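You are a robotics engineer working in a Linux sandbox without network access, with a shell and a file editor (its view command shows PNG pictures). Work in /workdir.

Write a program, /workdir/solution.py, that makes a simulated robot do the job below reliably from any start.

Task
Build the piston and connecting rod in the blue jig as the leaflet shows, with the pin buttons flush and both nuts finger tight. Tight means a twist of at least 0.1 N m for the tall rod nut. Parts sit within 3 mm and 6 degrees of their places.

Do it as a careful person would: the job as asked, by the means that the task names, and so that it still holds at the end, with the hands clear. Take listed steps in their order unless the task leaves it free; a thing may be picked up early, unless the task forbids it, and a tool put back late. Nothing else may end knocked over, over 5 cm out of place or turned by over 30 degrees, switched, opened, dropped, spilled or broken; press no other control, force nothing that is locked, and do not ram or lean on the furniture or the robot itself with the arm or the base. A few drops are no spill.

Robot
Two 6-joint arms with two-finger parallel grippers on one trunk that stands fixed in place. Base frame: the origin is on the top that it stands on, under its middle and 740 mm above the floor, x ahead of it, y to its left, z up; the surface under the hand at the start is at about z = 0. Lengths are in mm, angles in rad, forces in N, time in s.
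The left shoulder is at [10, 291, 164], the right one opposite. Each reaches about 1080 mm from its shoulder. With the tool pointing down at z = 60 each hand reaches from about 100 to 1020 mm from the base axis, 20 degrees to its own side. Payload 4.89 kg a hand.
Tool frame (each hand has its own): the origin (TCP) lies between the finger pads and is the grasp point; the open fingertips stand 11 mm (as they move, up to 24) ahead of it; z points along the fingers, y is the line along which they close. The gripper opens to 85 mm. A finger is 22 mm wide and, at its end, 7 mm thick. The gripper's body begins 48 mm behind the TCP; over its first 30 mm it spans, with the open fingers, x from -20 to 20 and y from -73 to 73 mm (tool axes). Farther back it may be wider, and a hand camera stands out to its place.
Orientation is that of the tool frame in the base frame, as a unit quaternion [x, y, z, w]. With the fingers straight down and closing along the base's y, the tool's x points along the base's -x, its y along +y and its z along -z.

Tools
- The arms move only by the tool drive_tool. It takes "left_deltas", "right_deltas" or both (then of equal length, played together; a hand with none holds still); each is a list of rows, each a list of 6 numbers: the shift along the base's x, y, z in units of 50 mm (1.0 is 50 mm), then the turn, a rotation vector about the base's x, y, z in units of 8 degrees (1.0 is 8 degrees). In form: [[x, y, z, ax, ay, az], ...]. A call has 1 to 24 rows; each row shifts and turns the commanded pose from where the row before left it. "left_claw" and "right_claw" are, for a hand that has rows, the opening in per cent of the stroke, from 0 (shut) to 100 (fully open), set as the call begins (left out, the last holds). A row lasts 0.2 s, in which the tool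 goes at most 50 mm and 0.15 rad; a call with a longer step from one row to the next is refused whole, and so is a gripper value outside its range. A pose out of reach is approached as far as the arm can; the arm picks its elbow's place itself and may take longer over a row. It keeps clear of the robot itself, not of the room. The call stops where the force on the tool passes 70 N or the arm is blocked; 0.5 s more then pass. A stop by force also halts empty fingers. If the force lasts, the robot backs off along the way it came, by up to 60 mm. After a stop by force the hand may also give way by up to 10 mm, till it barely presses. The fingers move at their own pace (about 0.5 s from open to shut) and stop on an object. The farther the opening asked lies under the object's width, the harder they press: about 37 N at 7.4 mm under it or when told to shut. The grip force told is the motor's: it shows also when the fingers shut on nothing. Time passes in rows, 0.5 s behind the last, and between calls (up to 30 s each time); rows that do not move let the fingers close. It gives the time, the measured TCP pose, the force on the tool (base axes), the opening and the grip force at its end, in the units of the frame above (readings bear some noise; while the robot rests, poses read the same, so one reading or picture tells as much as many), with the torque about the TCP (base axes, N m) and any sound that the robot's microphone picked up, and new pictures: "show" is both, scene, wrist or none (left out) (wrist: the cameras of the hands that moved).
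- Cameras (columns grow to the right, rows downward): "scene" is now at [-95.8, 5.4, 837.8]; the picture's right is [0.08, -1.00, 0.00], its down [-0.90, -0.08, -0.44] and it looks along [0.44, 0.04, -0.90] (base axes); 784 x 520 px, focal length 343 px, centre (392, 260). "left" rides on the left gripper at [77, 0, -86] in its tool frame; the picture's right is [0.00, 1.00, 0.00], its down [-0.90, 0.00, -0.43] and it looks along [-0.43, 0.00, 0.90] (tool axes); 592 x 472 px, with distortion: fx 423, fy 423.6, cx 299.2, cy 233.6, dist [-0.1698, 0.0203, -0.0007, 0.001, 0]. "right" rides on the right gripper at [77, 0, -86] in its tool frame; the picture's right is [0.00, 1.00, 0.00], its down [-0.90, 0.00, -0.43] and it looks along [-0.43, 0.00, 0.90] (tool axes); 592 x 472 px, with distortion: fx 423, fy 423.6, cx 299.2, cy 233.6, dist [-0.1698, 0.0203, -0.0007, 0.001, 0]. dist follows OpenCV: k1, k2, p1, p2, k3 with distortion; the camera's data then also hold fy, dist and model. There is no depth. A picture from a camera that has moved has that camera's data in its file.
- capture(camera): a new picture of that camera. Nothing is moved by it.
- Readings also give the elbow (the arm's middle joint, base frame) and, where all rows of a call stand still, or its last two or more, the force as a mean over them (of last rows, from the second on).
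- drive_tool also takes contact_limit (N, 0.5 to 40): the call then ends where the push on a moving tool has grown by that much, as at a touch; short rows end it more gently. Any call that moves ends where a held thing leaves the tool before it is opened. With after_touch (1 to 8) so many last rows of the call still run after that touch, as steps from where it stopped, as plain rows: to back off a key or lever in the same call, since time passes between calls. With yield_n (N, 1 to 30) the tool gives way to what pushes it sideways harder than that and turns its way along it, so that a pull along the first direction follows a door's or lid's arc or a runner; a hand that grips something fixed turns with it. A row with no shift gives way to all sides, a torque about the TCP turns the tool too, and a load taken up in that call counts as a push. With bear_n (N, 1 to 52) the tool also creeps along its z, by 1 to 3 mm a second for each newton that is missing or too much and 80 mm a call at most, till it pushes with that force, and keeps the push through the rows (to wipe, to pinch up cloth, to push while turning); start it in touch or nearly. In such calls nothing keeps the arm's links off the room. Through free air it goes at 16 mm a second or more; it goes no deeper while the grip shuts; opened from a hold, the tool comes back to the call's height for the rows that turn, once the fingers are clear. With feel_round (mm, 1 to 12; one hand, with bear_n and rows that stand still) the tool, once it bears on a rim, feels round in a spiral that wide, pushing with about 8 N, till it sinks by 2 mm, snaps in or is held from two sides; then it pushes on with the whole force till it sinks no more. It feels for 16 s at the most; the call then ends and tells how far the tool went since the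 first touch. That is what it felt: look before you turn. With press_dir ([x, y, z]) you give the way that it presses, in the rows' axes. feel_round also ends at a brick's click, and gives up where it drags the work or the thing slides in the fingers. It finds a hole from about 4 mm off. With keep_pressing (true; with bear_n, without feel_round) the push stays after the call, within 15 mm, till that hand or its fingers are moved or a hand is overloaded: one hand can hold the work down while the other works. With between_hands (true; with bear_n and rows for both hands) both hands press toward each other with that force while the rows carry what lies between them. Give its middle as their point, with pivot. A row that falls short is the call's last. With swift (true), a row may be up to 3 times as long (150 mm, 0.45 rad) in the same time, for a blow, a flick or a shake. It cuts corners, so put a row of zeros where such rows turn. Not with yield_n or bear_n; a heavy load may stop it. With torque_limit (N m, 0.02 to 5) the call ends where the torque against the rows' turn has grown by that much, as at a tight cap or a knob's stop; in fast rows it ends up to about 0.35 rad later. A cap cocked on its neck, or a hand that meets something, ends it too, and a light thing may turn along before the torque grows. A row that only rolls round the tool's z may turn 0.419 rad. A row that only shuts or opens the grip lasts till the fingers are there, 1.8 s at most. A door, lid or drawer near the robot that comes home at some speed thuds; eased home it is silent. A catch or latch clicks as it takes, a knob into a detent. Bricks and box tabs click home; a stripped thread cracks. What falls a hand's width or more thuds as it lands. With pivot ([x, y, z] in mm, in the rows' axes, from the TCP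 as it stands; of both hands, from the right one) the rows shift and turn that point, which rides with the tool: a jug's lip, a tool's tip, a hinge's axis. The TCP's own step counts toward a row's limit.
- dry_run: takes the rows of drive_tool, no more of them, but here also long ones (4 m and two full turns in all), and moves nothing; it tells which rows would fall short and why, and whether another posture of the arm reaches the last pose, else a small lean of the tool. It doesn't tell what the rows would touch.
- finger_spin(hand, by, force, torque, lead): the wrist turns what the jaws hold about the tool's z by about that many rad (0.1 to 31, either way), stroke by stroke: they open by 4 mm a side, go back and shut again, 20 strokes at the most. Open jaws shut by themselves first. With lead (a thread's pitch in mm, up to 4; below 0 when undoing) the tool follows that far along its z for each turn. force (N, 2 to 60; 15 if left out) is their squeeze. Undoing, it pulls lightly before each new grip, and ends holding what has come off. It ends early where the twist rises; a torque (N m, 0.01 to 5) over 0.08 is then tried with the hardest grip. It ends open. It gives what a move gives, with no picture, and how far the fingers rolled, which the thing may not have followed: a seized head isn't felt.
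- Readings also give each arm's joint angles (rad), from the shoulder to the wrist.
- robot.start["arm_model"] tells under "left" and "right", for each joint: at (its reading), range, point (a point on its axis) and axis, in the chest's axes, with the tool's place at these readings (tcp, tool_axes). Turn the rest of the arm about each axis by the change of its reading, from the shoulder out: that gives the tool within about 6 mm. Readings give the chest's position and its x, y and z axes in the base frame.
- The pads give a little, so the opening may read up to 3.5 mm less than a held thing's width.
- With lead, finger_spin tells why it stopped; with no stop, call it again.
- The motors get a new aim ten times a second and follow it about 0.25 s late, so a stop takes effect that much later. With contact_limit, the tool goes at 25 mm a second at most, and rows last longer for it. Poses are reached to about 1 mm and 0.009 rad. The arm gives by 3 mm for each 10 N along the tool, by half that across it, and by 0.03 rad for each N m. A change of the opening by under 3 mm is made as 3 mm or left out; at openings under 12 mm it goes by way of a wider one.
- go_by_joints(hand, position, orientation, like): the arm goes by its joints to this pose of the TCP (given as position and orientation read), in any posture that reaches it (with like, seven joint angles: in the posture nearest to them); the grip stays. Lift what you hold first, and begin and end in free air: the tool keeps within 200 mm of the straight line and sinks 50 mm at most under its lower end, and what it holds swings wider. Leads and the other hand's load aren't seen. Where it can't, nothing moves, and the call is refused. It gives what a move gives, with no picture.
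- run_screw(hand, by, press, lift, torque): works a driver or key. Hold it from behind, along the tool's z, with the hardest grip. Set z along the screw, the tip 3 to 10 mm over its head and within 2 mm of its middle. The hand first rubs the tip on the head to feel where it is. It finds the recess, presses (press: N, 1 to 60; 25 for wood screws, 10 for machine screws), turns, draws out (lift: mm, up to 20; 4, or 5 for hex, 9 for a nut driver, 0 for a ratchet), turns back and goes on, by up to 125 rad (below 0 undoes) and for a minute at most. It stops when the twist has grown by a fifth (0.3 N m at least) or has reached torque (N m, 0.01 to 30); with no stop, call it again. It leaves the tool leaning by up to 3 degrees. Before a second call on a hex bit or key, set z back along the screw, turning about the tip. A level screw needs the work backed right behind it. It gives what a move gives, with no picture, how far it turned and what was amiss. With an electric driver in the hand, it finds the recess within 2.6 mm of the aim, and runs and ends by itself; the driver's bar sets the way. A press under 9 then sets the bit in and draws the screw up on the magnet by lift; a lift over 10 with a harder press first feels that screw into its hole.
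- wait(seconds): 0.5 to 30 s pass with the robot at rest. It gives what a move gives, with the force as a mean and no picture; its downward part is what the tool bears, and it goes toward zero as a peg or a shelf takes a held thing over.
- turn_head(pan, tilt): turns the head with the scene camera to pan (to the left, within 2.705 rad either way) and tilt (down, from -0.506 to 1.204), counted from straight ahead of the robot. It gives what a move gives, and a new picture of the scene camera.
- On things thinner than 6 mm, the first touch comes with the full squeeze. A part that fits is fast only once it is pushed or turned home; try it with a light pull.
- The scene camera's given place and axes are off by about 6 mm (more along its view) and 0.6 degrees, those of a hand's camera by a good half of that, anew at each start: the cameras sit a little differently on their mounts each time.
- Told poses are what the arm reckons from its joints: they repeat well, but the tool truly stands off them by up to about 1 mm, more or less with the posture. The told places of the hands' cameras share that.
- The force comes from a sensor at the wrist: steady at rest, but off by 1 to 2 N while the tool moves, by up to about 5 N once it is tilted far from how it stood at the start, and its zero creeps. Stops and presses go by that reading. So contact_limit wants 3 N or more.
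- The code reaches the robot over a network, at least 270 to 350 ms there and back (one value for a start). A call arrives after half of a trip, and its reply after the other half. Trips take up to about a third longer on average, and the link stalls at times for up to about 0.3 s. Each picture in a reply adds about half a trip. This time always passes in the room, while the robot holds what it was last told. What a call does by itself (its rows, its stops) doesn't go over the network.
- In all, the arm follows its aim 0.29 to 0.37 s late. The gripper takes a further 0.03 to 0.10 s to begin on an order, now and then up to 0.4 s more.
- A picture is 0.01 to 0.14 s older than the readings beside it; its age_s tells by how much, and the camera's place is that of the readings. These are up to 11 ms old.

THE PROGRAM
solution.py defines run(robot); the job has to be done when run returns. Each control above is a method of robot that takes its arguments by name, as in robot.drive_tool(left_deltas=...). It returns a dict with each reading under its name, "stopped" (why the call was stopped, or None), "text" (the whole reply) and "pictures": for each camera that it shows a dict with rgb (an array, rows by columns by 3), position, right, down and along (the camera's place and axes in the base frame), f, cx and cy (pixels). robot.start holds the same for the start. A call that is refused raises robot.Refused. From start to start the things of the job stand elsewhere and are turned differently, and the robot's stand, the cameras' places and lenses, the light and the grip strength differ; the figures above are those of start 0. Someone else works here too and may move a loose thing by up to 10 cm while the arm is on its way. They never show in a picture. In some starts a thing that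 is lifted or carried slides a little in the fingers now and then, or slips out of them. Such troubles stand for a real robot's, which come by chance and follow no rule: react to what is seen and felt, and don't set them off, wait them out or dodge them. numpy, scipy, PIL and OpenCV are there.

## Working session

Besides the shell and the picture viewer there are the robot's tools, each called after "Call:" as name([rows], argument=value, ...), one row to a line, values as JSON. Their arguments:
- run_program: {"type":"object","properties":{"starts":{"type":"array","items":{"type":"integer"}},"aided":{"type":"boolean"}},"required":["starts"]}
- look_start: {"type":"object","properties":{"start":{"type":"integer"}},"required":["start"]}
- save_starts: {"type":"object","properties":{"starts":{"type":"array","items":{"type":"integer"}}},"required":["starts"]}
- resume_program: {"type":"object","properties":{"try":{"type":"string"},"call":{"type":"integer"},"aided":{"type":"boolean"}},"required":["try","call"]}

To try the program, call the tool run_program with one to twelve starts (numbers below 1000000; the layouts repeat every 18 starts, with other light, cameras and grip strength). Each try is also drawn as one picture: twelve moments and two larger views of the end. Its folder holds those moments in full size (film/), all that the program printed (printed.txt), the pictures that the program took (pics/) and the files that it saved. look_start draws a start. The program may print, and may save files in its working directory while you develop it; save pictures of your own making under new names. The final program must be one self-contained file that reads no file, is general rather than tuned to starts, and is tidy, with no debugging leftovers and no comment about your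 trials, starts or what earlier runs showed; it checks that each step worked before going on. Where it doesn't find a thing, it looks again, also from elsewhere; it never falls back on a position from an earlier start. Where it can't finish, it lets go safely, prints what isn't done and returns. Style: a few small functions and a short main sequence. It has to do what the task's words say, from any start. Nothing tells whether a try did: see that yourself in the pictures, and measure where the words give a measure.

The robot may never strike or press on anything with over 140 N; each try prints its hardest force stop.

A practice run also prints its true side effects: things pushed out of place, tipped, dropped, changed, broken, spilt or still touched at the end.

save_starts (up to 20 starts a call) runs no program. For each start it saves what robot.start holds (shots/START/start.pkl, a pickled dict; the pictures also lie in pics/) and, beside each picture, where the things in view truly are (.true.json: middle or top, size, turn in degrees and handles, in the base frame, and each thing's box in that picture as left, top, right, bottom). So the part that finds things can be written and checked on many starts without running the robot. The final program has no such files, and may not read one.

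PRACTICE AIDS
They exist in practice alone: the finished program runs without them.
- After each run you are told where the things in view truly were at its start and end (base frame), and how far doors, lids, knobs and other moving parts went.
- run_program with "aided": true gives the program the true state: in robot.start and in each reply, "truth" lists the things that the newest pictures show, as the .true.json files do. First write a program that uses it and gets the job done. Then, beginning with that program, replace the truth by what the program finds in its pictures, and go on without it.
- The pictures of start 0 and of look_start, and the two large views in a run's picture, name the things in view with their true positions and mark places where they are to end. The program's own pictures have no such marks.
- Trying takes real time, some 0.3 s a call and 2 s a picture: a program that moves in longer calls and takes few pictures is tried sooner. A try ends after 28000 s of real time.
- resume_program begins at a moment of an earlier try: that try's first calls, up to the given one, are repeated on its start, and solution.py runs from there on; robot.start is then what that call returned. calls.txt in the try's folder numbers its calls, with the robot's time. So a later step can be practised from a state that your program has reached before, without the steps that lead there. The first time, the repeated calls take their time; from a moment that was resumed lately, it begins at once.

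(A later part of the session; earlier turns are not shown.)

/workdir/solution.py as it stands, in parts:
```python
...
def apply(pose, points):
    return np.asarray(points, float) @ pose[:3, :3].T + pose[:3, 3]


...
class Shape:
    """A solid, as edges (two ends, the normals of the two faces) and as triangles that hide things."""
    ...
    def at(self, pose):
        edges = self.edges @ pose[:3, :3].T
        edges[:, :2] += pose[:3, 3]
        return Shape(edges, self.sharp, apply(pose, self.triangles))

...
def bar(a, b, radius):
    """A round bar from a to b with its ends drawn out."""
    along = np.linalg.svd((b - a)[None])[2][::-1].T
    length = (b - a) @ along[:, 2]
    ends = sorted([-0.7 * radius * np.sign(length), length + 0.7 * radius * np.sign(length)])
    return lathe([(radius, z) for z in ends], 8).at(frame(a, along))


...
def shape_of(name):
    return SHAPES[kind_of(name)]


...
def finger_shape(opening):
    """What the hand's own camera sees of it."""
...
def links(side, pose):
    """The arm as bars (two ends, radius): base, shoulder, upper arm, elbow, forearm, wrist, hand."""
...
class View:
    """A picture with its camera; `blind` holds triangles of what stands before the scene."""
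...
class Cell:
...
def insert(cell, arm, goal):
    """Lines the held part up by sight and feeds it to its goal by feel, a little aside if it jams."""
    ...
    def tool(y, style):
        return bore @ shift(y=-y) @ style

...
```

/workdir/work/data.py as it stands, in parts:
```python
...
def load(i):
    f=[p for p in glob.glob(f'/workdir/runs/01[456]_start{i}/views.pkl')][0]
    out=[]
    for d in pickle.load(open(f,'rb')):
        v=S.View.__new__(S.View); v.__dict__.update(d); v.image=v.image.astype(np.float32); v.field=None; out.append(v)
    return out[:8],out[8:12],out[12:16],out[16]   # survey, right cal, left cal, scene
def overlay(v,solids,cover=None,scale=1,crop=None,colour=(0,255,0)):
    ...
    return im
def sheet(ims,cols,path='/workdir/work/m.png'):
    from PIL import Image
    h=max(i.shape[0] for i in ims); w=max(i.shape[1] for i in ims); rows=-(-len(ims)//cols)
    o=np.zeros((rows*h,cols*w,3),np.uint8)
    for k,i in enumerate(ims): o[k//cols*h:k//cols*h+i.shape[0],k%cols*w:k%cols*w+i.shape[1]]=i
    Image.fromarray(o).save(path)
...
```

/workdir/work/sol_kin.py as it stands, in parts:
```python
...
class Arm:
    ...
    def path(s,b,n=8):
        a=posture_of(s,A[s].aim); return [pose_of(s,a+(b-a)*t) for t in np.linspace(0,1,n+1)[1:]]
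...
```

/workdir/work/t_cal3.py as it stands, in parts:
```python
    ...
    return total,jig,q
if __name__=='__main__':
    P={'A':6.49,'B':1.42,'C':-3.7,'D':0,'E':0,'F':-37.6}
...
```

```bash
cd /workdir; grep -v ' pic ' runs/017_start0/log.txt | cut -c1-170
```

```text
   0.0 ===== finding the things cpu 0.43
  18.1 jig [273.6 -20.7 5.3 | 0.0 -0.0 -0.1] 0.63
  45.3 set up left [271.9 -20.6 -0.5 | 0.0 -0.0 -0.1] (0.00 0.00 0.46)
  45.3 locate rack [301.8 165.2 -0.1 | 0.0 0.0 12.8] 0.76
  79.6 set up right [271.5 -18.4 -0.2 | 0.0 -0.0 0.1] (0.31 -2.2 0.17)
 103.0 locate bearing board [322.8 -216.7 -0.9 | 0.0 -0.0 0.5] 0.79
 103.0 locate pin board [287.4 321.4 0.9 | -0.0 -0.0 -145.4] 0.82
 103.0 locate piston [457.4 56.0 0.8 | -0.0 -0.0 89.6] 0.87
 103.0 locate cap [178.8 -274.2 -1.1 | 0.0 0.0 19.6] 0.80
 103.0 locate first nut [254.3 -371.4 -0.1 | -0.0 0.0 -9.5] 0.74
 103.0 locate second nut [442.1 -283.0 0.0 | -0.0 0.0 52.2] 0.70
 103.0 ===== piston cpu 72.39
 138.2 take piston left [0.0 -0.0 49.9 | -180.0 0.0 0.0] 70 0.00 (0.00 0.00)
 138.2 confirm piston [-0.7 0.2 -0.0 | -0.0 -0.0 -0.5] 0.83
 156.3 in hand piston [0.7 0.0 1.1 | -0.2 -0.2 -0.1] 0.70
 156.3 sighted jig [0.5 -0.3 0.0 | -0.0 0.0 -0.1] 0.74
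 167.5 insert piston (0.00 0.00) 0.31 (-0.20 0.30 1.5)
 171.4 sighted jig [0.8 0.3 0.8 | 0.0 0.0 0.0] 0.69
 171.4 inspect piston [-0.0 -0.2 -0.4 | 0.2 1.1 -0.1] 0.86
 171.4 ===== rod cpu 76.84
 187.3 take rod left [0.0 0.0 9.6 | 127.3 -127.3 0.0] 85 0 (0.00 0.00)
 187.3 confirm rack [-0.4 -0.4 0.2 | -0.0 -0.0 0.1] 0.74
 187.3 confirm rod [-0.0 -0.0 0.1 | -0.0 0.0 -0.1] 0.72
 201.1 in hand rod [-1.1 0.1 0.5 | -0.2 0.1 0.0] 0.65
 201.1 sighted jig [0.1 -0.0 -0.0 | -0.0 0.0 0.0] 0.74
 211.3 insert rod (0.00 0.00) 8.43 (0.30 0.10 -2.0)
 216.2 in hand rod [0.0 0.0 -0.0 | -0.0 -0.0 -0.0] 0.64
 216.2 sighted jig [0.1 -0.2 -0.0 | -0.0 0.0 0.0] 0.72
 227.4 insert rod (0.00 0.00) 8.15 (0.60 0.00 -2.7)
 232.4 in hand rod [0.0 0.0 -0.0 | -0.0 -0.0 -0.0] 0.65
 232.4 sighted jig [0.1 0.1 0.0 | -0.0 0.0 0.0] 0.74
 244.1 insert rod (1.0 0.00) 0.59 (0.50 0.20 -2.0)
 248.4 sighted jig [-0.2 -0.3 0.1 | 0.0 0.0 0.0] 0.71
 248.4 inspect rod [0.1 -0.0 0.9 | -0.2 -0.1 0.1] 0.75
 248.4 ===== pin cpu 84.85
 260.6 take pin left [0.0 25.1 18.0 | 119.3 119.3 -15.7] 28 7 (15.0 15.0)
 260.6 confirm pin board [0.2 0.7 -0.2 | 0.0 0.0 -0.2] 0.68
 260.6 confirm pin [0.0 0.1 -0.0 | 0.0 0.0 -0.0] 0.66
 283.0 in hand pin [-0.1 0.0 0.3 | -0.1 -0.6 -0.4] 0.57
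 283.0 sighted piston [0.2 1.5 0.2 | -0.0 -0.0 0.1] 0.74
 288.5 insert pin (0.00 0.00) -2.00 (-0.20 1.8 0.40)
 292.7 sighted piston [0.5 -1.2 -0.1 | 0.0 0.0 0.1] 0.45
 292.7 inspect pin [-0.1 0.1 -0.1 | -0.2 0.0 0.2] 0.33
 302.2 press -1 [-0.0 -19.3 18.4 | -115.2 115.2 22.4] 26.24 (-0.40 1.3 0.30)
 304.6 ===== pin buttons cpu 89.85
 318.8 take first button left [-9.5 -12.7 16.5 | 111.1 119.3 46.0] 28 8.50 (35.3 15.0)
 318.8 confirm pin board [0.3 -0.2 -0.3 | -0.0 0.0 0.0] 0.66
 318.8 confirm first button [-0.0 -0.4 0.0 | 0.0 0.0 0.2] 0.63
 333.4 in hand first button [-0.1 0.0 0.2 | -0.0 -0.3 0.1] 0.45
 333.4 sighted piston [-0.2 0.3 0.2 | -0.0 -0.0 -0.0] 0.74
 340.9 insert first button (0.00 0.00) -1.93 (-0.10 2.1 0.20)
 344.8 sighted piston [0.4 0.6 0.4 | -0.0 0.0 0.2] 0.90
 344.8 inspect first button [0.1 1.4 -0.2 | -0.4 -0.0 -0.3] 0.55
 361.4 press -1 [-0.0 -19.3 18.4 | -115.2 115.2 22.4] 25.79 (-0.50 1.2 0.50)
 368.8 take second button right [-0.0 -12.7 19.0 | -119.3 119.3 15.7] 28 8.50 (19.0 15.0)
 368.8 confirm bearing board [0.5 0.7 1.2 | 0.0 0.0 0.3] 0.58
 368.8 confirm second button [-0.3 0.4 0.0 | -0.0 -0.0 -0.1] 0.76
 381.3 in hand second button [0.5 -0.0 1.1 | 0.0 0.4 0.1] 0.53
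 381.3 sighted piston [-0.4 -1.3 0.1 | 0.0 0.0 0.1] 0.52
 386.1 insert second button (0.00 0.00) -0.47 (-0.10 -2.3 -0.50)
 390.0 sighted piston [0.3 -2.2 0.1 | -0.0 0.0 -0.1] 0.67
 390.0 inspect second button [0.1 0.2 0.3 | -0.2 0.0 0.1] 0.53
 402.4 press 1 [-0.0 -21.6 15.5 | -110.4 110.4 29.6] 27.34 (0.10 -2.4 -0.70)
 406.1 brass (113.0 61.6 9.0) (129.4 107.8 104.0)
 410.4 brass (123.3 67.0 16.8) (151.9 117.0 108.9)
 410.4 ===== lower shell cpu 99.11
 428.1 take lower shell right [-10.3 0.0 11.9 | -0.0 -180.0 -0.0] 39.20 24.32 (0.00 0.00)
 428.1 confirm bearing board [-0.6 -0.4 0.2 | 0.0 -0.0 -0.4] 0.68
 428.1 confirm lower shell [-0.0 -0.0 0.1 | 0.0 -0.0 0.2] 0.55
 444.1 in hand lower shell [-0.7 -0.1 0.6 | -0.2 -0.8 0.5] 0.56
 444.1 sighted jig [-0.2 0.1 0.0 | -0.0 -0.0 0.4] 0.71
 453.3 insert lower shell (0.00 0.00) -0.28 (0.50 0.40 0.90)
 457.4 sighted jig [-0.2 0.4 0.2 | -0.0 0.0 0.3] 0.66
 457.4 inspect lower shell [-0.0 0.6 0.5 | -0.0 -0.7 -0.4] 0.53
 457.4 ===== gauge cpu 108.75
 467.0 take gauge right [0.0 -0.0 19.0 | -0.0 -180.0 -0.0] 40 0 (0.00 0.00)
 467.0 confirm bearing board [0.2 -0.2 0.1 | 0.0 0.0 0.1] 0.74
 467.0 confirm gauge [0.0 0.9 0.0 | -0.0 -0.0 -0.2] 0.61
 479.8 in hand gauge [0.0 0.0 -0.0 | 0.0 -0.2 0.1] 0.56
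 479.8 sighted jig [-0.3 -0.1 -0.0 | -0.0 0.0 0.4] 0.65
 487.6 insert gauge (0.00 0.00) 0.70 (-0.30 0.40 -1.4)
 491.5 sighted jig [-0.2 0.1 0.1 | -0.0 0.0 0.2] 0.68
 491.5 inspect gauge [0.3 0.7 0.3 | -0.4 0.0 -0.3] 0.51
 491.5 ===== upper shell cpu 114.25
 502.6 take upper shell right [-0.0 0.0 -41.9 | 0.0 0.0 -0.0] 39.20 0.00 (0.00 0.00)
 502.6 confirm bearing board [-0.2 0.2 0.2 | 0.0 0.0 0.1] 0.68
 502.6 confirm upper shell [-0.1 -0.1 -0.0 | 0.0 0.0 -0.1] 0.58
 521.1 in hand upper shell [-0.0 -0.1 -0.3 | 0.1 1.3 -0.1] 0.56
 521.1 sighted jig [-0.2 0.1 -0.0 | -0.0 0.0 0.4] 0.70
 530.4 insert upper shell (0.00 0.00) 1.14 (-0.30 0.50 0.30)
 534.3 sighted jig [-0.2 0.1 0.1 | -0.0 -0.0 0.3] 0.68
 534.3 inspect upper shell [-0.2 -0.4 0.3 | 1.2 -0.1 0.3] 0.63
 534.3 ===== cap cpu 120.45
 545.6 take cap right [-1.5 0.0 52.4 | -178.5 0.0 23.5] 34 15 (15.0 15.0)
 545.6 confirm cap [-1.5 -0.3 0.0 | -0.0 0.0 -0.2] 0.45
 567.2 in hand cap [0.9 -0.0 -1.0 | 0.0 0.4 -0.4] 0.60
 567.2 sighted jig [0.7 -0.2 0.1 | -0.0 0.0 -0.2] 0.64
 574.4 insert cap (0.00 0.00) 0.39 (0.40 0.30 1.5)
 578.5 sighted jig [0.3 -0.2 0.1 | -0.0 0.0 -0.1] 0.65
 578.5 inspect cap [-0.7 0.5 0.3 | 0.4 -0.1 -0.2] 0.64
 578.5 ===== first nut cpu 125.67
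 592.0 take first nut right [-1.5 0.0 33.1 | -0.0 -165.0 -0.0] 27 7 (15.0 15.0)
 592.0 confirm first nut [0.4 0.1 0.0 | -0.0 -0.0 4.7] 0.85
 609.4 in hand first nut [-0.3 0.0 -0.6 | 0.0 -0.1 -0.0] 0.75
 609.4 sighted jig [-0.7 0.2 0.0 | -0.0 0.0 0.3] 0.68
 617.7 insert first nut (0.00 0.00) 0.40 (0.50 0.10 1.2)
 621.8 sighted jig [-0.7 0.0 -0.0 | -0.0 0.0 0.3] 0.70
 621.8 inspect first nut [-0.3 -0.3 0.1 | 0.1 -0.3 0.1] 0.85
 633.4 sighted jig [0.3 -0.0 0.1 | -0.0 0.0 0.2] 0.60
 645.3 roll -240 -30.00 89.92 (-0.40 1.2 28.6) 12.90 (-0.70 -3.4 3.4) (-0.27 -0.08 0.04) None
 649.9 roll 240 90.00 -29.88 (-0.20 0.46 28.7) 17.20 (0.60 0.40 0.20) (-0.07 0.05 0.04) None
 653.2 roll -240 -29.94 -173.32 (-0.90 0.46 28.2) 12.90 (0.50 -0.30 -0.40) (-0.01 -0.03 0.04) stopped in row 11 (right hand): the torque grew by the amount asked; the com
 655.5 roll 60 -173.32 -112.93 (0.30 -0.15 27.9) 17.20 (0.00 0.40 0.50) (-0.04 -0.02 0.04) None
 661.7 roll -40 -113.12 -153.01 (-0.50 0.36 28.0) 12.90 (3.8 -0.10 0.20) (0.01 -0.03 0.05) None
 664.3 roll 60 -153.12 -93.32 (0.00 0.15 28.4) 17.20 (-0.10 0.20 0.00) (-0.01 -0.03 0.05) None
 674.0 roll -40 -93.22 -133.31 (-0.60 0.06 28.4) 12.90 (0.40 -2.7 0.70) (-0.15 -0.01 0.05) None
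 679.8 sighted jig [-0.3 -0.1 -0.1 | -0.0 0.0 0.2] 0.62
 679.8 inspect first nut [0.3 -0.0 0.1 | 0.1 -0.3 0.1] 0.34
 679.8 ===== second nut cpu 136.86
 693.3 take second nut right [7.0 -0.0 32.0 | -180.0 0.0 0.0] 27 7 (0.00 0.00)
 693.3 confirm second nut [-0.6 -0.0 0.0 | -0.0 0.0 1.1] 0.89
 715.2 in hand second nut [-0.1 -0.0 -0.2 | 0.0 -1.0 -0.0] 0.64
 715.2 sighted jig [-0.1 0.3 0.1 | 0.0 -0.0 0.2] 0.56
 723.9 insert second nut (0.00 0.00) 0.47 (0.10 0.30 1.1)
 728.1 sighted jig [0.1 0.3 0.1 | -0.0 0.0 -0.0] 0.60
 728.1 inspect second nut [-0.8 0.4 0.5 | -0.3 0.3 0.0] 0.80
 736.1 sighted jig [0.3 -0.1 0.1 | -0.0 0.0 0.2] 0.62
 748.9 roll -240 -30.00 89.77 (-0.19 0.48 28.4) 12.90 (0.20 -2.3 1.0) (-0.17 -0.05 0.06) None
 752.8 roll 240 90.00 -29.97 (0.11 -0.12 28.4) 17.20 (-0.40 0.50 0.30) (-0.08 -0.09 0.04) None
 756.6 roll -240 -29.99 155.23 (-0.79 0.78 27.7) 12.90 (0.00 -0.40 0.50) (-0.02 -0.04 0.01) stopped in row 12 (right hand): the torque grew by the amount asked; the comma
 759.0 roll 60 155.23 -144.43 (0.11 -0.12 28.4) 17.20 (-0.30 0.20 -0.10) (0.00 -0.05 0.04) None
 764.7 roll -40 -144.60 175.35 (-0.29 0.28 28.0) 12.90 (-0.50 -2.4 0.70) (-0.15 -0.12 0.04) None
 767.1 roll 60 175.40 -124.27 (-0.29 -0.32 30.5) 17.20 (-0.30 0.40 5.1) (-0.02 0.07 0.05) None
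 772.9 roll -40 -124.43 -164.19 (-1.1 0.48 30.3) 12.90 (1.0 -0.90 8.0) (-0.09 -0.05 0.07) None
 778.6 sighted jig [-0.1 0.0 0.0 | -0.0 -0.0 0.3] 0.63
 778.6 inspect second nut [0.4 -0.1 0.1 | -0.1 -0.5 0.1] 0.41
 778.6 ===== pressing the buttons flush again cpu 149.34
 799.1 press -1 [-0.0 -19.3 18.4 | -115.2 115.2 22.4] 26.22 (0.30 1.4 0.20)
 809.9 press 1 [-0.0 -21.6 15.5 | -110.4 110.4 29.6] 27.45 (0.30 -2.7 -1.3)
 813.6 brass (101.1 54.7 7.3) (118.2 98.1 94.4)
 817.9 brass (109.2 56.8 10.8) (134.0 102.6 95.4)
```

```bash
cd /workdir; grep -E 'roll|inspect .* nut' runs/017_start4/log.txt | cut -c1-125; echo;  grep -v ' pic ' runs/017_start10/log.txt | sed -n '/== rod/,/== lower/p' | cut -c1-150; grep -E 'press|brass' runs/017_start10/log.txt | tail -4
```

```text
 733.4 inspect first nut [-0.2 0.1 0.4 | 0.1 -0.2 0.1] 0.81
 750.9 roll -240 -30.00 89.86 (-0.03 0.11 28.2) 12.80 (-0.50 -0.30 0.50) (0.05 -0.11 0.03) None
 755.4 roll 240 90.00 -30.04 (-0.03 -0.19 29.0) 17.20 (0.10 -0.10 0.50) (0.03 -0.01 0.01) None
 759.4 roll -240 -30.02 89.86 (-0.03 0.11 27.9) 12.80 (0.20 -1.0 -0.20) (0.14 0.06 0.03) None
 763.4 roll 240 89.98 -30.04 (0.07 0.11 28.2) 17.20 (0.20 -0.80 -0.30) (0.12 0.02 0.02) None
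 767.4 roll -240 -30.03 89.86 (-0.03 0.01 27.5) 12.80 (-0.30 -1.2 0.30) (0.18 -0.04 0.01) None
 771.6 roll 240 89.97 -29.93 (0.07 -0.09 28.9) 17.20 (0.70 -0.20 1.0) (0.05 0.10 0.01) None
 775.7 roll -240 -29.98 89.94 (0.07 -0.09 27.9) 12.80 (0.70 -0.90 0.80) (0.18 0.06 0.03) None
 780.0 roll 240 90.02 -29.93 (-0.43 -0.19 28.1) 17.20 (0.40 -0.40 0.50) (0.08 0.05 0.02) None
 784.1 roll -240 -29.96 89.86 (-0.03 -0.19 27.4) 12.80 (0.00 0.00 -0.50) (0.07 -0.02 0.01) None
 788.3 roll 240 90.04 -30.15 (0.17 0.11 28.6) 17.20 (0.00 -0.30 -0.30) (0.06 -0.01 0.02) None
 794.3 roll -240 -30.06 90.03 (-0.13 0.01 28.1) 12.80 (0.20 -1.2 0.90) (0.18 0.05 0.02) None
 798.3 roll 240 89.94 -30.04 (-0.03 0.01 28.5) 17.20 (0.00 -1.3 0.00) (0.21 0.01 0.03) None
 803.1 roll -240 -30.05 89.78 (-0.03 -0.09 27.7) 12.80 (-0.10 -0.80 -0.20) (0.10 0.01 0.03) None
 807.4 roll 240 89.95 -30.04 (0.07 -0.09 28.2) 17.20 (0.10 -0.30 0.10) (0.08 0.02 0.00) None
 811.4 roll -240 -30.05 90.03 (-0.03 0.51 27.1) 12.80 (0.30 -0.60 0.50) (0.09 0.07 0.03) None
 815.6 roll 240 89.95 -30.15 (0.07 0.01 28.1) 17.20 (-0.10 -0.20 0.30) (0.05 -0.03 0.03) None
 822.5 roll -240 -30.10 90.03 (-0.03 0.31 27.8) 12.80 (0.50 -0.40 -2.4) (0.20 0.02 0.04) None
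 827.6 roll 240 89.90 -30.15 (-0.03 0.51 29.2) 17.20 (0.10 -0.70 0.50) (0.10 0.02 0.03) None
 829.8 roll -240 -30.13 -41.72 (-0.23 0.21 29.2) 13.20 (0.50 -3.3 0.20) (0.25 0.09 -0.14) stopped in row 6 (right hand): the 
 832.2 roll 60 -41.72 19.32 (-0.03 -0.49 28.5) 17.20 (0.20 0.20 -1.1) (-0.01 0.02 0.02) None
 838.0 roll -40 18.80 -20.29 (0.37 -0.19 28.3) 14.70 (0.00 1.3 -0.20) (0.22 -0.03 0.10) None
 840.5 roll 60 -21.20 38.04 (1.1 -1.2 27.8) 16.70 (-0.50 -0.70 -0.30) (0.12 -0.07 0.01) None
 846.3 roll -40 38.42 -1.51 (0.87 -1.1 27.9) 14.10 (0.10 -0.20 -0.20) (0.07 0.03 0.21) None
 852.1 inspect first nut [0.5 -0.5 0.3 | -0.3 0.0 0.4] 0.60
 891.6 inspect second nut [0.4 -0.2 0.4 | 0.1 -0.6 0.0] 0.88
 914.6 roll -240 -30.00 89.97 (0.06 -0.58 27.9) 12.80 (0.00 -0.40 -0.20) (0.09 -0.03 0.02) None
 918.8 roll 240 90.00 -29.94 (0.06 -0.28 29.0) 17.20 (0.10 -0.60 0.30) (0.12 0.00 0.02) None
 920.6 roll -240 -29.97 -35.77 (0.16 -0.28 28.9) 12.80 (0.30 0.10 -0.50) (0.01 0.06 0.06) stopped in row 5 (right hand): the 
 923.0 roll 60 -35.77 26.21 (0.36 -0.38 28.3) 17.20 (0.50 -0.30 -0.20) (0.06 0.05 0.01) None
 929.6 roll -40 25.22 -13.58 (0.36 -0.28 28.2) 12.80 (-0.10 -1.2 -0.60) (0.18 0.00 0.02) None
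 931.8 roll 60 -14.78 32.60 (0.56 -0.98 33.6) 17.20 (1.0 -1.2 -0.20) (0.20 0.12 0.02) None
 938.0 roll -40 32.60 -7.37 (0.26 -0.88 32.7) 12.80 (-1.3 0.90 9.2) (0.32 0.16 0.02) None
 944.1 inspect second nut [0.3 -0.2 0.1 | 0.2 -0.5 0.1] 0.46

 172.0 ===== rod cpu 78.53
 183.7 take rod left [0.0 0.0 9.6 | 127.3 -127.3 0.0] 85 0 (0.00 0.00)
 183.7 confirm rack [-0.1 0.8 0.1 | -0.0 -0.0 0.2] 0.67
 183.7 confirm rod [-0.0 -0.1 0.0 | -0.0 -0.0 0.0] 0.69
 196.4 in hand rod [-1.2 0.0 1.0 | -0.3 0.1 -0.1] 0.57
 196.4 sighted jig [0.0 0.1 0.1 | -0.0 0.0 0.1] 0.65
 207.3 insert rod (0.00 0.00) 0.24 (-0.10 -1.1 -2.7)
 211.4 sighted jig [-0.3 0.5 0.3 | -0.0 0.0 0.0] 0.60
 211.4 inspect rod [-0.3 -0.3 0.7 | -0.3 -0.3 -0.3] 0.71
 211.4 ===== pin cpu 84.13
 222.2 take pin left [0.0 25.1 18.0 | 119.3 -119.3 15.7] 28 7 (15.0 15.0)
 222.2 confirm pin board [-0.1 1.0 -0.3 | 0.0 -0.0 -0.0] 0.80
 222.2 confirm pin [0.0 0.1 -0.0 | -0.0 0.0 -0.0] 0.64
 244.2 in hand pin [-3.8 0.2 6.4 | -0.2 -4.2 0.7] 0.68
 244.2 sighted piston [-0.5 -0.6 0.3 | -0.0 -0.0 -0.0] 0.70
 248.7 insert pin (0.00 0.00) 24.45 (-0.10 0.00 -1.2)
 250.6 in hand pin [-1.0 0.0 0.3 | -0.1 0.5 0.1] 0.59
 250.6 sighted piston [-0.2 0.4 0.3 | -0.0 -0.0 -0.0] 0.74
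 257.6 insert pin (0.00 0.00) 25.77 (-0.20 1.2 -1.7)
 259.5 in hand pin [-0.8 -0.0 0.5 | -0.0 0.3 0.0] 0.58
 259.5 sighted piston [-0.1 0.3 0.3 | -0.0 -0.0 -0.1] 0.70
 266.6 insert pin (1.0 0.00) 26.33 (0.30 1.2 -1.6)
 268.6 in hand pin [-0.3 0.0 0.5 | 0.0 -1.5 -0.1] 0.59
 268.6 sighted piston [-0.0 0.4 0.3 | -0.0 0.0 0.1] 0.75
 275.7 insert pin (-1.0 0.00) 26.76 (-0.30 1.6 -2.7)
 277.6 in hand pin [-0.6 -0.0 0.4 | 0.0 -0.6 -0.0] 0.60
 277.6 sighted piston [0.6 0.4 0.3 | -0.0 -0.0 0.2] 0.73
 284.5 insert pin (0.00 1.0) 28.09 (0.30 0.60 -1.2)
 286.1 in hand pin [-0.5 -0.0 0.4 | 0.1 0.6 -0.2] 0.59
 286.1 sighted piston [0.8 0.3 0.3 | -0.0 0.0 0.4] 0.73
 293.1 insert pin (0.00 -1.0) 27.41 (-0.50 2.1 -2.9)
 294.9 SETBACK the pin does not go in
 305.1 in hand pin [-0.2 -0.0 0.0 | 0.1 -0.5 -0.2] 0.48
 305.1 sighted pin board [-0.6 -0.5 -0.2 | 0.0 -0.0 -0.0] 0.81
 312.9 insert pin (0.00 0.00) -4.66 (-0.50 0.10 0.00)
 317.0 sighted pin board [-0.5 -0.4 -0.3 | -0.0 -0.0 -0.0] 0.85
 317.0 inspect pin [-0.0 -0.0 0.0 | -0.0 0.0 -0.4] 0.35
 330.8 take pin left [0.0 25.1 18.0 | 119.3 119.3 -15.7] 28 7 (15.0 15.0)
 330.8 confirm pin [-0.5 -5.4 0.0 | -0.0 -0.0 0.0] 0.63
 338.4 SETBACK the left arm did not get there (stopped in row 9 (left hand): the force on the tool changed by as much as was asked; the commanded p)
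 347.2 locate pin [209.5 255.4 38.9 | 0.0 0.0 177.2] 0.65
 359.8 closely pin [207.4 256.1 38.9 | 0.0 0.0 177.2] 0.56
 359.8 fault left left hand would fall short: row 7 (row 7: the arm would meet the robot's body; short by 199.0 mm and 0.0 rad; another posture of the
 359.8 fault left left hand would fall short: row 9 (row 9: the arm would meet the robot's body; short by 200.0 mm and 0.0 rad; another posture of the
 359.8 fault left left hand would fall short: row 7 (row 7: the arm would meet the robot's body; short by 199.0 mm and 0.0 rad; another posture of the
 359.8 fault left left hand would fall short: row 9 (row 9: the arm would meet the robot's body; short by 200.0 mm and 0.0 rad; another posture of the
 359.8 fault left left hand would fall short: row 9 (row 9: the arm would meet the robot's body; short by 200.0 mm and 0.0 rad; another posture of the
 359.8 fault left left hand would fall short: row 7 (row 7: the arm would meet the robot's body; short by 199.0 mm and 0.0 rad; another posture of the
 359.8 fault left left hand would fall short: row 3, 4, 5, 6, 7, 8 (row 3: the arm would meet the robot's body; short by 17.0 mm and 0.209 rad; anothe
 359.8 fault left left hand would fall short: row 7 (row 7: the arm would meet the robot's body; short by 199.0 mm and 0.0 rad; another posture of the
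 359.8 fault left left hand would fall short: row 9 (row 9: the arm would meet the robot's body; short by 200.0 mm and 0.0 rad; another posture of the
 359.8 fault left left hand would fall short: row 3, 4, 5, 6, 7, 8 (row 3: the arm would meet the robot's body; short by 17.0 mm and 0.209 rad; anothe
 380.9 fault right right hand would fall short: row 8 (row 8: the arm would meet the other arm; short by 22.0 mm and 0.0 rad; another posture of the a
 380.9 fault right right hand would fall short: row 8 (row 8: the arm would meet the other arm; short by 22.0 mm and 0.0 rad; another posture of the a
 380.9 fault right right hand would fall short: row 8 (row 8: the arm would meet the other arm; short by 22.0 mm and 0.0 rad; another posture of the a
 380.9 fault right right hand would fall short: row 8 (row 8: the arm would meet the other arm; short by 22.0 mm and 0.0 rad; another posture of the a
 380.9 fault right right hand would fall short: row 8 (row 8: the arm would meet the other arm; short by 22.0 mm and 0.0 rad; another posture of the a
 380.9 fault right right hand would fall short: row 8 (row 8: the arm would meet the other arm; short by 22.0 mm and 0.0 rad; another posture of the a
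 380.9 fault right right hand would fall short: row 8 (row 8: the arm would meet the other arm; short by 22.0 mm and 0.0 rad; another posture of the a
 399.1 take pin left [-0.0 -14.5 21.6 | 119.3 119.3 -15.7] 28 7 (15.0 15.0)
 399.1 confirm pin [0.3 -1.0 -0.0 | 0.0 -0.0 -0.4] 0.57
 410.9 in hand pin [0.3 0.1 0.6 | 0.1 0.3 0.6] 0.67
 410.9 sighted pin board [-0.7 -1.1 -0.3 | 0.0 -0.0 -0.1] 0.70
 419.1 insert pin (0.00 0.00) -0.69 (-0.40 0.20 0.90)
 423.5 sighted pin board [-0.9 -1.1 -0.2 | 0.0 -0.0 -0.1] 0.67
 423.5 inspect pin [0.0 -0.2 0.2 | -1.4 0.0 -0.2] 0.61
 431.7 take pin left [0.0 25.1 18.0 | 119.3 119.3 -15.7] 28 7 (16.4 15.0)
 431.7 confirm pin [-1.4 -1.8 -0.1 | 0.0 0.0 -0.3] 0.61
 453.5 in hand pin [0.2 0.0 0.1 | -0.1 0.9 -0.2] 0.45
 453.5 sighted piston [-0.2 -0.3 -0.0 | 0.0 -0.0 -0.0] 0.35
 457.9 insert pin (0.00 0.00) 23.94 (-0.40 1.1 -1.0)
 459.8 in hand pin [0.0 0.0 0.0 | -0.0 -0.4 -0.1] 0.44
 459.8 sighted piston [0.1 0.2 0.0 | -0.0 -0.0 0.0] 0.34
 464.4 insert pin (0.00 0.00) 22.62 (0.00 -0.30 -0.50)
 466.2 in hand pin [-0.1 -0.0 0.1 | 0.0 -0.1 0.0] 0.41
 466.2 sighted piston [0.2 -0.3 -0.0 | 0.0 -0.0 0.1] 0.38
 472.0 insert pin (1.0 0.00) 22.81 (0.30 0.20 0.00)
 473.8 in hand pin [-0.0 -0.0 0.1 | 0.0 -0.6 0.1] 0.45
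 473.8 sighted piston [0.5 -0.6 -0.1 | 0.0 -0.0 0.1] 0.38
 478.4 insert pin (-1.0 0.00) 21.80 (-0.10 0.10 0.00)
 480.5 in hand pin [0.0 0.0 0.1 | 0.0 -0.7 0.1] 0.45
 480.5 sighted piston [-0.4 -0.1 -0.0 | 0.0 -0.0 -0.1] 0.39
 488.4 insert pin (0.00 1.0) 4.56 (-1.6 -1.2 -0.70)
 491.0 in hand pin [-0.1 -0.0 0.1 | 0.0 -0.1 0.1] 0.50
 491.0 sighted piston [-0.3 1.7 0.2 | -0.0 -0.0 -0.0] 0.40
 496.5 insert pin (0.00 -1.0) 27.03 (-0.60 0.20 -0.50)
 498.4 SETBACK the pin does not go in
 502.4 in hand pin [-0.4 0.0 -1.2 | -0.0 0.4 0.0] 0.53
 502.4 sighted piston [0.1 -0.5 -0.0 | 0.0 -0.0 0.1] 0.39
 509.1 insert pin (0.00 0.00) 3.97 (-1.1 -1.9 -0.30)
 511.7 in hand pin [0.0 -0.0 0.1 | 0.0 -0.8 0.1] 0.39
 511.7 sighted piston [-0.1 1.5 0.2 | -0.0 -0.0 -0.0] 0.46
 519.6 insert pin (0.00 0.00) 5.39 (-0.60 -1.0 -0.10)
 522.3 in hand pin [-0.0 0.0 0.0 | -0.0 -0.9 -0.1] 0.49
 522.3 sighted piston [-0.1 1.2 0.1 | -0.0 -0.0 0.1] 0.52
 530.8 insert pin (1.0 0.00) -3.36 (-0.40 0.80 0.10)
 535.1 sighted piston [0.0 1.8 0.1 | -0.0 -0.0 0.1] 0.71
 535.1 inspect pin [-0.0 -0.1 0.1 | 0.1 0.0 0.1] 0.54
 545.4 press -1 [-0.0 -19.3 18.4 | -115.2 115.2 22.4] 26.34 (-0.30 0.00 -0.90)
 547.9 ===== pin buttons cpu 118.55
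 561.8 take first button left [-9.5 -12.7 16.5 | 111.1 119.3 46.0] 28 8.50 (35.3 15.0)
 561.8 confirm pin board [-0.9 -1.3 -0.0 | 0.0 0.0 -0.1] 0.73
 561.8 confirm first button [0.1 -0.4 0.0 | 0.0 0.0 0.1] 0.45
 575.9 in hand first button [-0.7 -0.0 2.4 | 0.0 1.6 0.0] 0.40
 575.9 sighted piston [-0.0 0.2 0.2 | -0.0 -0.0 -0.3] 0.76
 580.7 insert first button (0.00 0.00) -3.69 (-0.30 5.6 0.40)
 585.4 sighted piston [0.4 0.7 0.2 | 0.0 -0.0 -0.1] 0.81
 585.4 inspect first button [0.1 0.5 -0.1 | -0.2 -0.0 -0.1] 0.52
 603.8 press -1 [-0.0 -19.3 18.4 | -115.2 115.2 22.4] 26.24 (-0.20 -0.40 -1.3)
 611.8 take second button right [-0.0 -12.7 19.0 | -119.3 119.3 15.7] 28 8.50 (19.0 15.0)
 611.8 confirm bearing board [0.4 0.5 0.7 | -0.0 0.0 -0.1] 0.77
 611.8 confirm second button [-0.2 -0.0 -0.0 | 0.0 -0.0 -0.0] 0.78
 626.3 in hand second button [-1.2 -0.0 1.6 | 0.0 1.9 0.0] 0.52
 626.3 sighted piston [0.7 -1.8 0.1 | 0.0 0.0 -0.0] 0.74
 631.1 insert second button (0.00 0.00) -3.86 (-1.0 -5.3 1.1)
 635.6 sighted piston [0.3 -1.4 0.1 | -0.0 0.0 -0.0] 0.83
 635.6 inspect second button [-0.1 0.5 0.6 | -0.4 0.0 0.0] 0.29
 642.9 locate second button [273.8 -52.6 62.9 | 0.0 0.0 9.1] 0.46
 660.2 closely second button [272.6 -47.4 62.9 | 5.7 -0.1 1.0] 0.69
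 671.7 press 1 [-0.0 -21.6 15.5 | -110.4 110.4 29.6] 23.85 (-3.1 -9.2 0.70)
 675.6 brass (86.2 48.6 6.9) (108.3 89.2 79.6)
 680.2 brass (90.0 52.0 12.5) (127.6 100.4 88.4)
 680.2 ===== lower shell cpu 130.77
1060.6 press -1 [-0.0 -19.3 18.4 | -115.2 115.2 22.4] 26.22 (-0.40 -0.40 -0.40)
1071.4 press 1 [-0.0 -21.6 15.5 | -110.4 110.4 29.6] 23.38 (-2.6 -9.4 0.30)
1075.5 brass (91.8 52.7 8.6) (115.1 95.2 85.5)
1080.5 brass (78.9 43.7 9.0) (118.0 92.4 81.3)
```

```bash
cd /workdir; cat > work/dv.py <<'E'
"""dv.py run n[,n..] [-s scale] [-r radius] : overlays of saved views; crops round the TCP"""
import sys,glob,pickle,re,numpy as np,cv2
sys.path.insert(0,'/workdir'); sys.path.insert(0,'/workdir/work')
import solution as S
from data import overlay,sheet
from PIL import Image
def get(run,n):
    d=pickle.load(open(f'/workdir/runs/{run}/views/{n:03d}.pkl','rb'))
    pics=sorted(p for p in glob.glob(f'/workdir/runs/{run}/pics/*.png') if not p.split('/')[-1].startswith('000'))
    v=S.View.__new__(S.View); v.__dict__.update(d['meta']); v.field=None
    v.raw=np.asarray(Image.open(pics[n-1]).convert('RGB')); v.image=cv2.GaussianBlur(v.raw.astype(np.float32),(0,0),0.7)
    other='left' if d['side']=='right' else 'right'
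    bars=S.MAST+S.links(d['side'],d['poses'][d['side']])[:3]+S.links(other,d['poses'][other])
    v.blind=sum((S.bar(*l) for l in bars),S.finger_shape(v.opening).at(v.tool)).triangles
    return v,d
def solid(d,without=()): return sum((S.shape_of(n).at(p) for n,p in d['things'].items() if n not in without),S.Shape())
if __name__=='__main__':
    a=sys.argv; opt=lambda k,x: float(a[a.index(k)+1]) if k in a else x
    ims=[]
    for n in map(int,a[2].split(',')):
        v,d=get(a[1],n); sol=solid(d)
        if d['holds']: sol=sol+S.shape_of(d['holds']).at(v.tool@np.linalg.inv(d['grip']))
        r=opt('-r',0)
        im=overlay(v,[] if '-n' in a else [sol],None,opt('-s',1),(S.apply(v.tool,(opt('-x',0),0,opt('-z',25))),r) if r else None)
        ims.append(im[::-1,::-1])
    sheet(ims,int(opt('-c',3)))
E
ls runs/017_start10/pics | head -8; ls runs/017_start10/pics/*.png | wc -l; ls runs/017_start10/views | wc -l; grep -B1 'in hand pin' runs/017_start10/log.txt | grep pic | tr '\n' ' '; grep -A3 -E '^ 92[3-9]|^ 931' runs/017_start4/moves.txt | cut -c1-200; grep -n ' 827\.\| 829\.' runs/017_start4/calls.txt | cut -c1-100
```

```text
000_left.json
000_left.png
000_right.json
000_right.png
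000_scene.json
000_scene.png
006_left.json
006_left.png
87
84
 244.2 pic 24 left  250.6 pic 25 left  259.5 pic 26 left  268.6 pic 27 left  277.6 pic 28 left  286.1 pic 29 left  305.1 pic 30 left  410.9 pic 37 left  453.5 pic 40 left  459.8 pic 41 left  466.2 pic 42 left  473.8 pic 43 left  480.5 pic 44 left  491.0 pic 45 left  502.4 pic 46 left  511.7 pic 47 left  522.3 pic 48 left  923.0 right n7 [300.2 -68.9 206.6 | 175.3 40.9 0.4] miss (-0.36 0.38 0.15 0.05 -0.22 2.0) F (0.50 -0.30 -0.20) w 17.2  
 929.6 right n24 [300.2 -69.0 206.5 | 178.7 -21.2 -0.2] miss (-0.36 0.28 0.05 0.01 0.11 1.2) F (-0.10 -1.2 -0.60) w 12.8 {'torque_limit': 0.16} 
 931.8 right n7 [300.0 -68.3 211.9 | 172.8 50.6 -0.2] miss (-0.56 0.98 5.5 -0.04 0.11 -12.6) F (1.0 -1.2 -0.20) w 17.2  
 938.0 right n24 [300.3 -68.4 211.0 | 179.5 -11.5 0.5] miss (-0.26 0.88 4.6 -0.14 -0.34 0.03) F (-1.3 0.90 9.2) w 12.8 {'torque_limit': 0.2} 
 940.1 right n1 [300.2 -68.4 211.0 | 179.5 -11.5 0.5] miss (-0.10 0.00 0.00 0.00 0.00 0.00) F (0.50 -1.5 -0.20) w 17.2  
 942.7 right n8 [300.1 -69.8 246.9 | 179.5 -11.5 0.5] miss (-0.15 -1.4 -4.1 0.00 0.00 0.00) F (0.40 -0.80 -0.20) w 17.2 {'contact_limit': 25} 
366:366 827.6 s drive_tool
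367:367 829.8 s drive_tool
```

```bash
cd /workdir; python3 work/dv.py 017_start10 24,29,40,45 -s 2.5 -r 110 -z 35 -c 2
```

```text
(no output)
```

View /workdir/work/m.png

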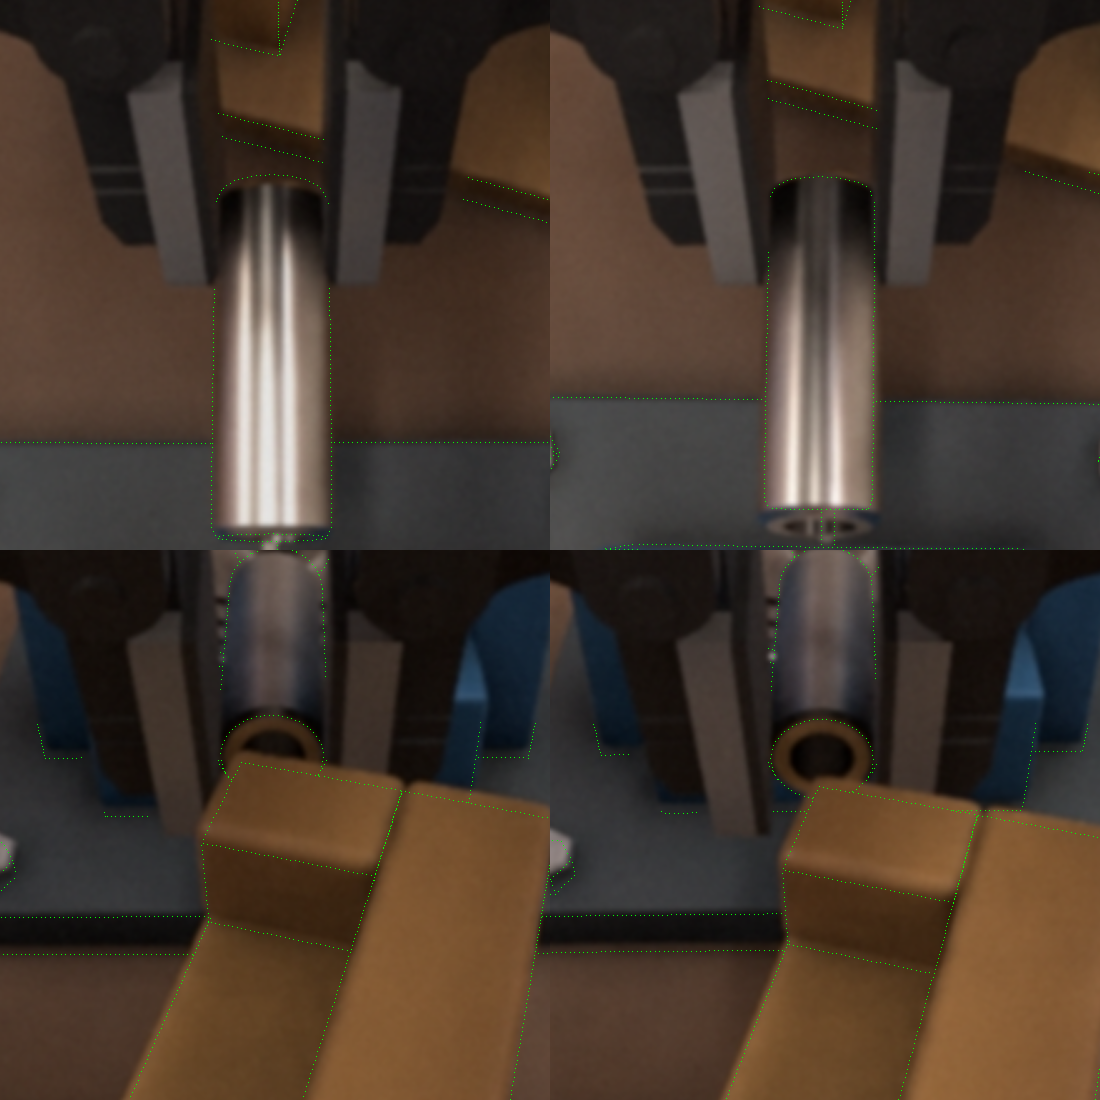

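```bash
cd /workdir; python3 work/dv.py 017_start10 24,40 -s 1.1 -c 2; grep -A2 'inspect piston' runs/017_start10/log.txt | cut -c1-100; grep 'locate pin\|locate bear\|locate rack' runs/017_start10/log.txt | head -3; sed -n '/ 453.5/,/ 488.4/p' runs/017_start10/moves.txt | cut -c1-140 | head -8
```

```text
 172.0 inspect piston [-0.4 -0.5 0.2 | -0.0 0.1 -0.2] 0.67
 172.0 ===== rod cpu 78.53
 183.7 take rod left [0.0 0.0 9.6 | 127.3 -127.3 0.0] 85 0 (0.00 0.00)
  47.6 locate rack [305.5 127.6 0.3 | 0.0 -0.0 164.2] 0.68
 106.6 locate bearing board [327.9 -250.9 -0.2 | 0.0 0.0 -0.7] 0.76
 106.6 locate pin board [234.3 251.4 0.9 | 0.0 0.0 177.5] 0.72
 453.5 left n3 [272.6 69.0 81.6 | 119.0 119.4 -15.8] miss (0.15 0.04 0.72 -0.11 0.02 0.23) F (-0.30 -0.40 -0.90) w 13.7  
 455.6 left n1 [272.6 69.1 81.3 | 119.5 118.7 -16.3] miss (-0.09 -0.26 0.34 0.46 0.10 -0.11) F (-0.10 -0.50 -0.30) w 13.7  
 457.9 left n12 [273.6 51.3 80.6 | 119.3 118.5 -16.8] miss (0.97 28.9 -0.36 0.05 0.18 -0.12) F (-0.40 1.1 -1.0) w 13.7 {'contact_limit': 8} 
 459.8 left n4 [272.6 69.7 81.7 | 118.9 118.2 -16.6] miss (-0.09 0.34 0.74 -0.20 -0.21 0.01) F (0.10 -0.50 -0.70) w 13.7 {'contact_limit': 2
 462.1 left n1 [272.4 68.4 81.2 | 119.3 118.4 -16.0] miss (0.10 -0.38 0.11 0.01 -0.30 -0.07) F (-0.10 -0.30 -1.0) w 13.7  
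 464.4 left n12 [272.1 49.4 81.9 | 119.2 118.4 -16.1] miss (-0.14 27.6 0.81 -0.15 -0.30 -0.07) F (0.00 -0.30 -0.50) w 13.7 {'contact_limit':
 466.2 left n4 [271.9 68.4 80.7 | 119.4 118.8 -16.3] miss (-0.40 -0.38 -0.39 0.10 0.11 -0.05) F (-0.30 -0.30 -0.60) w 13.7 {'contact_limit':
 468.4 left n1 [271.0 69.6 80.4 | 119.4 118.8 -16.3] miss (-0.14 0.31 -0.75 -0.05 0.12 -0.16) F (-0.20 -0.60 -0.30) w 13.7  
```

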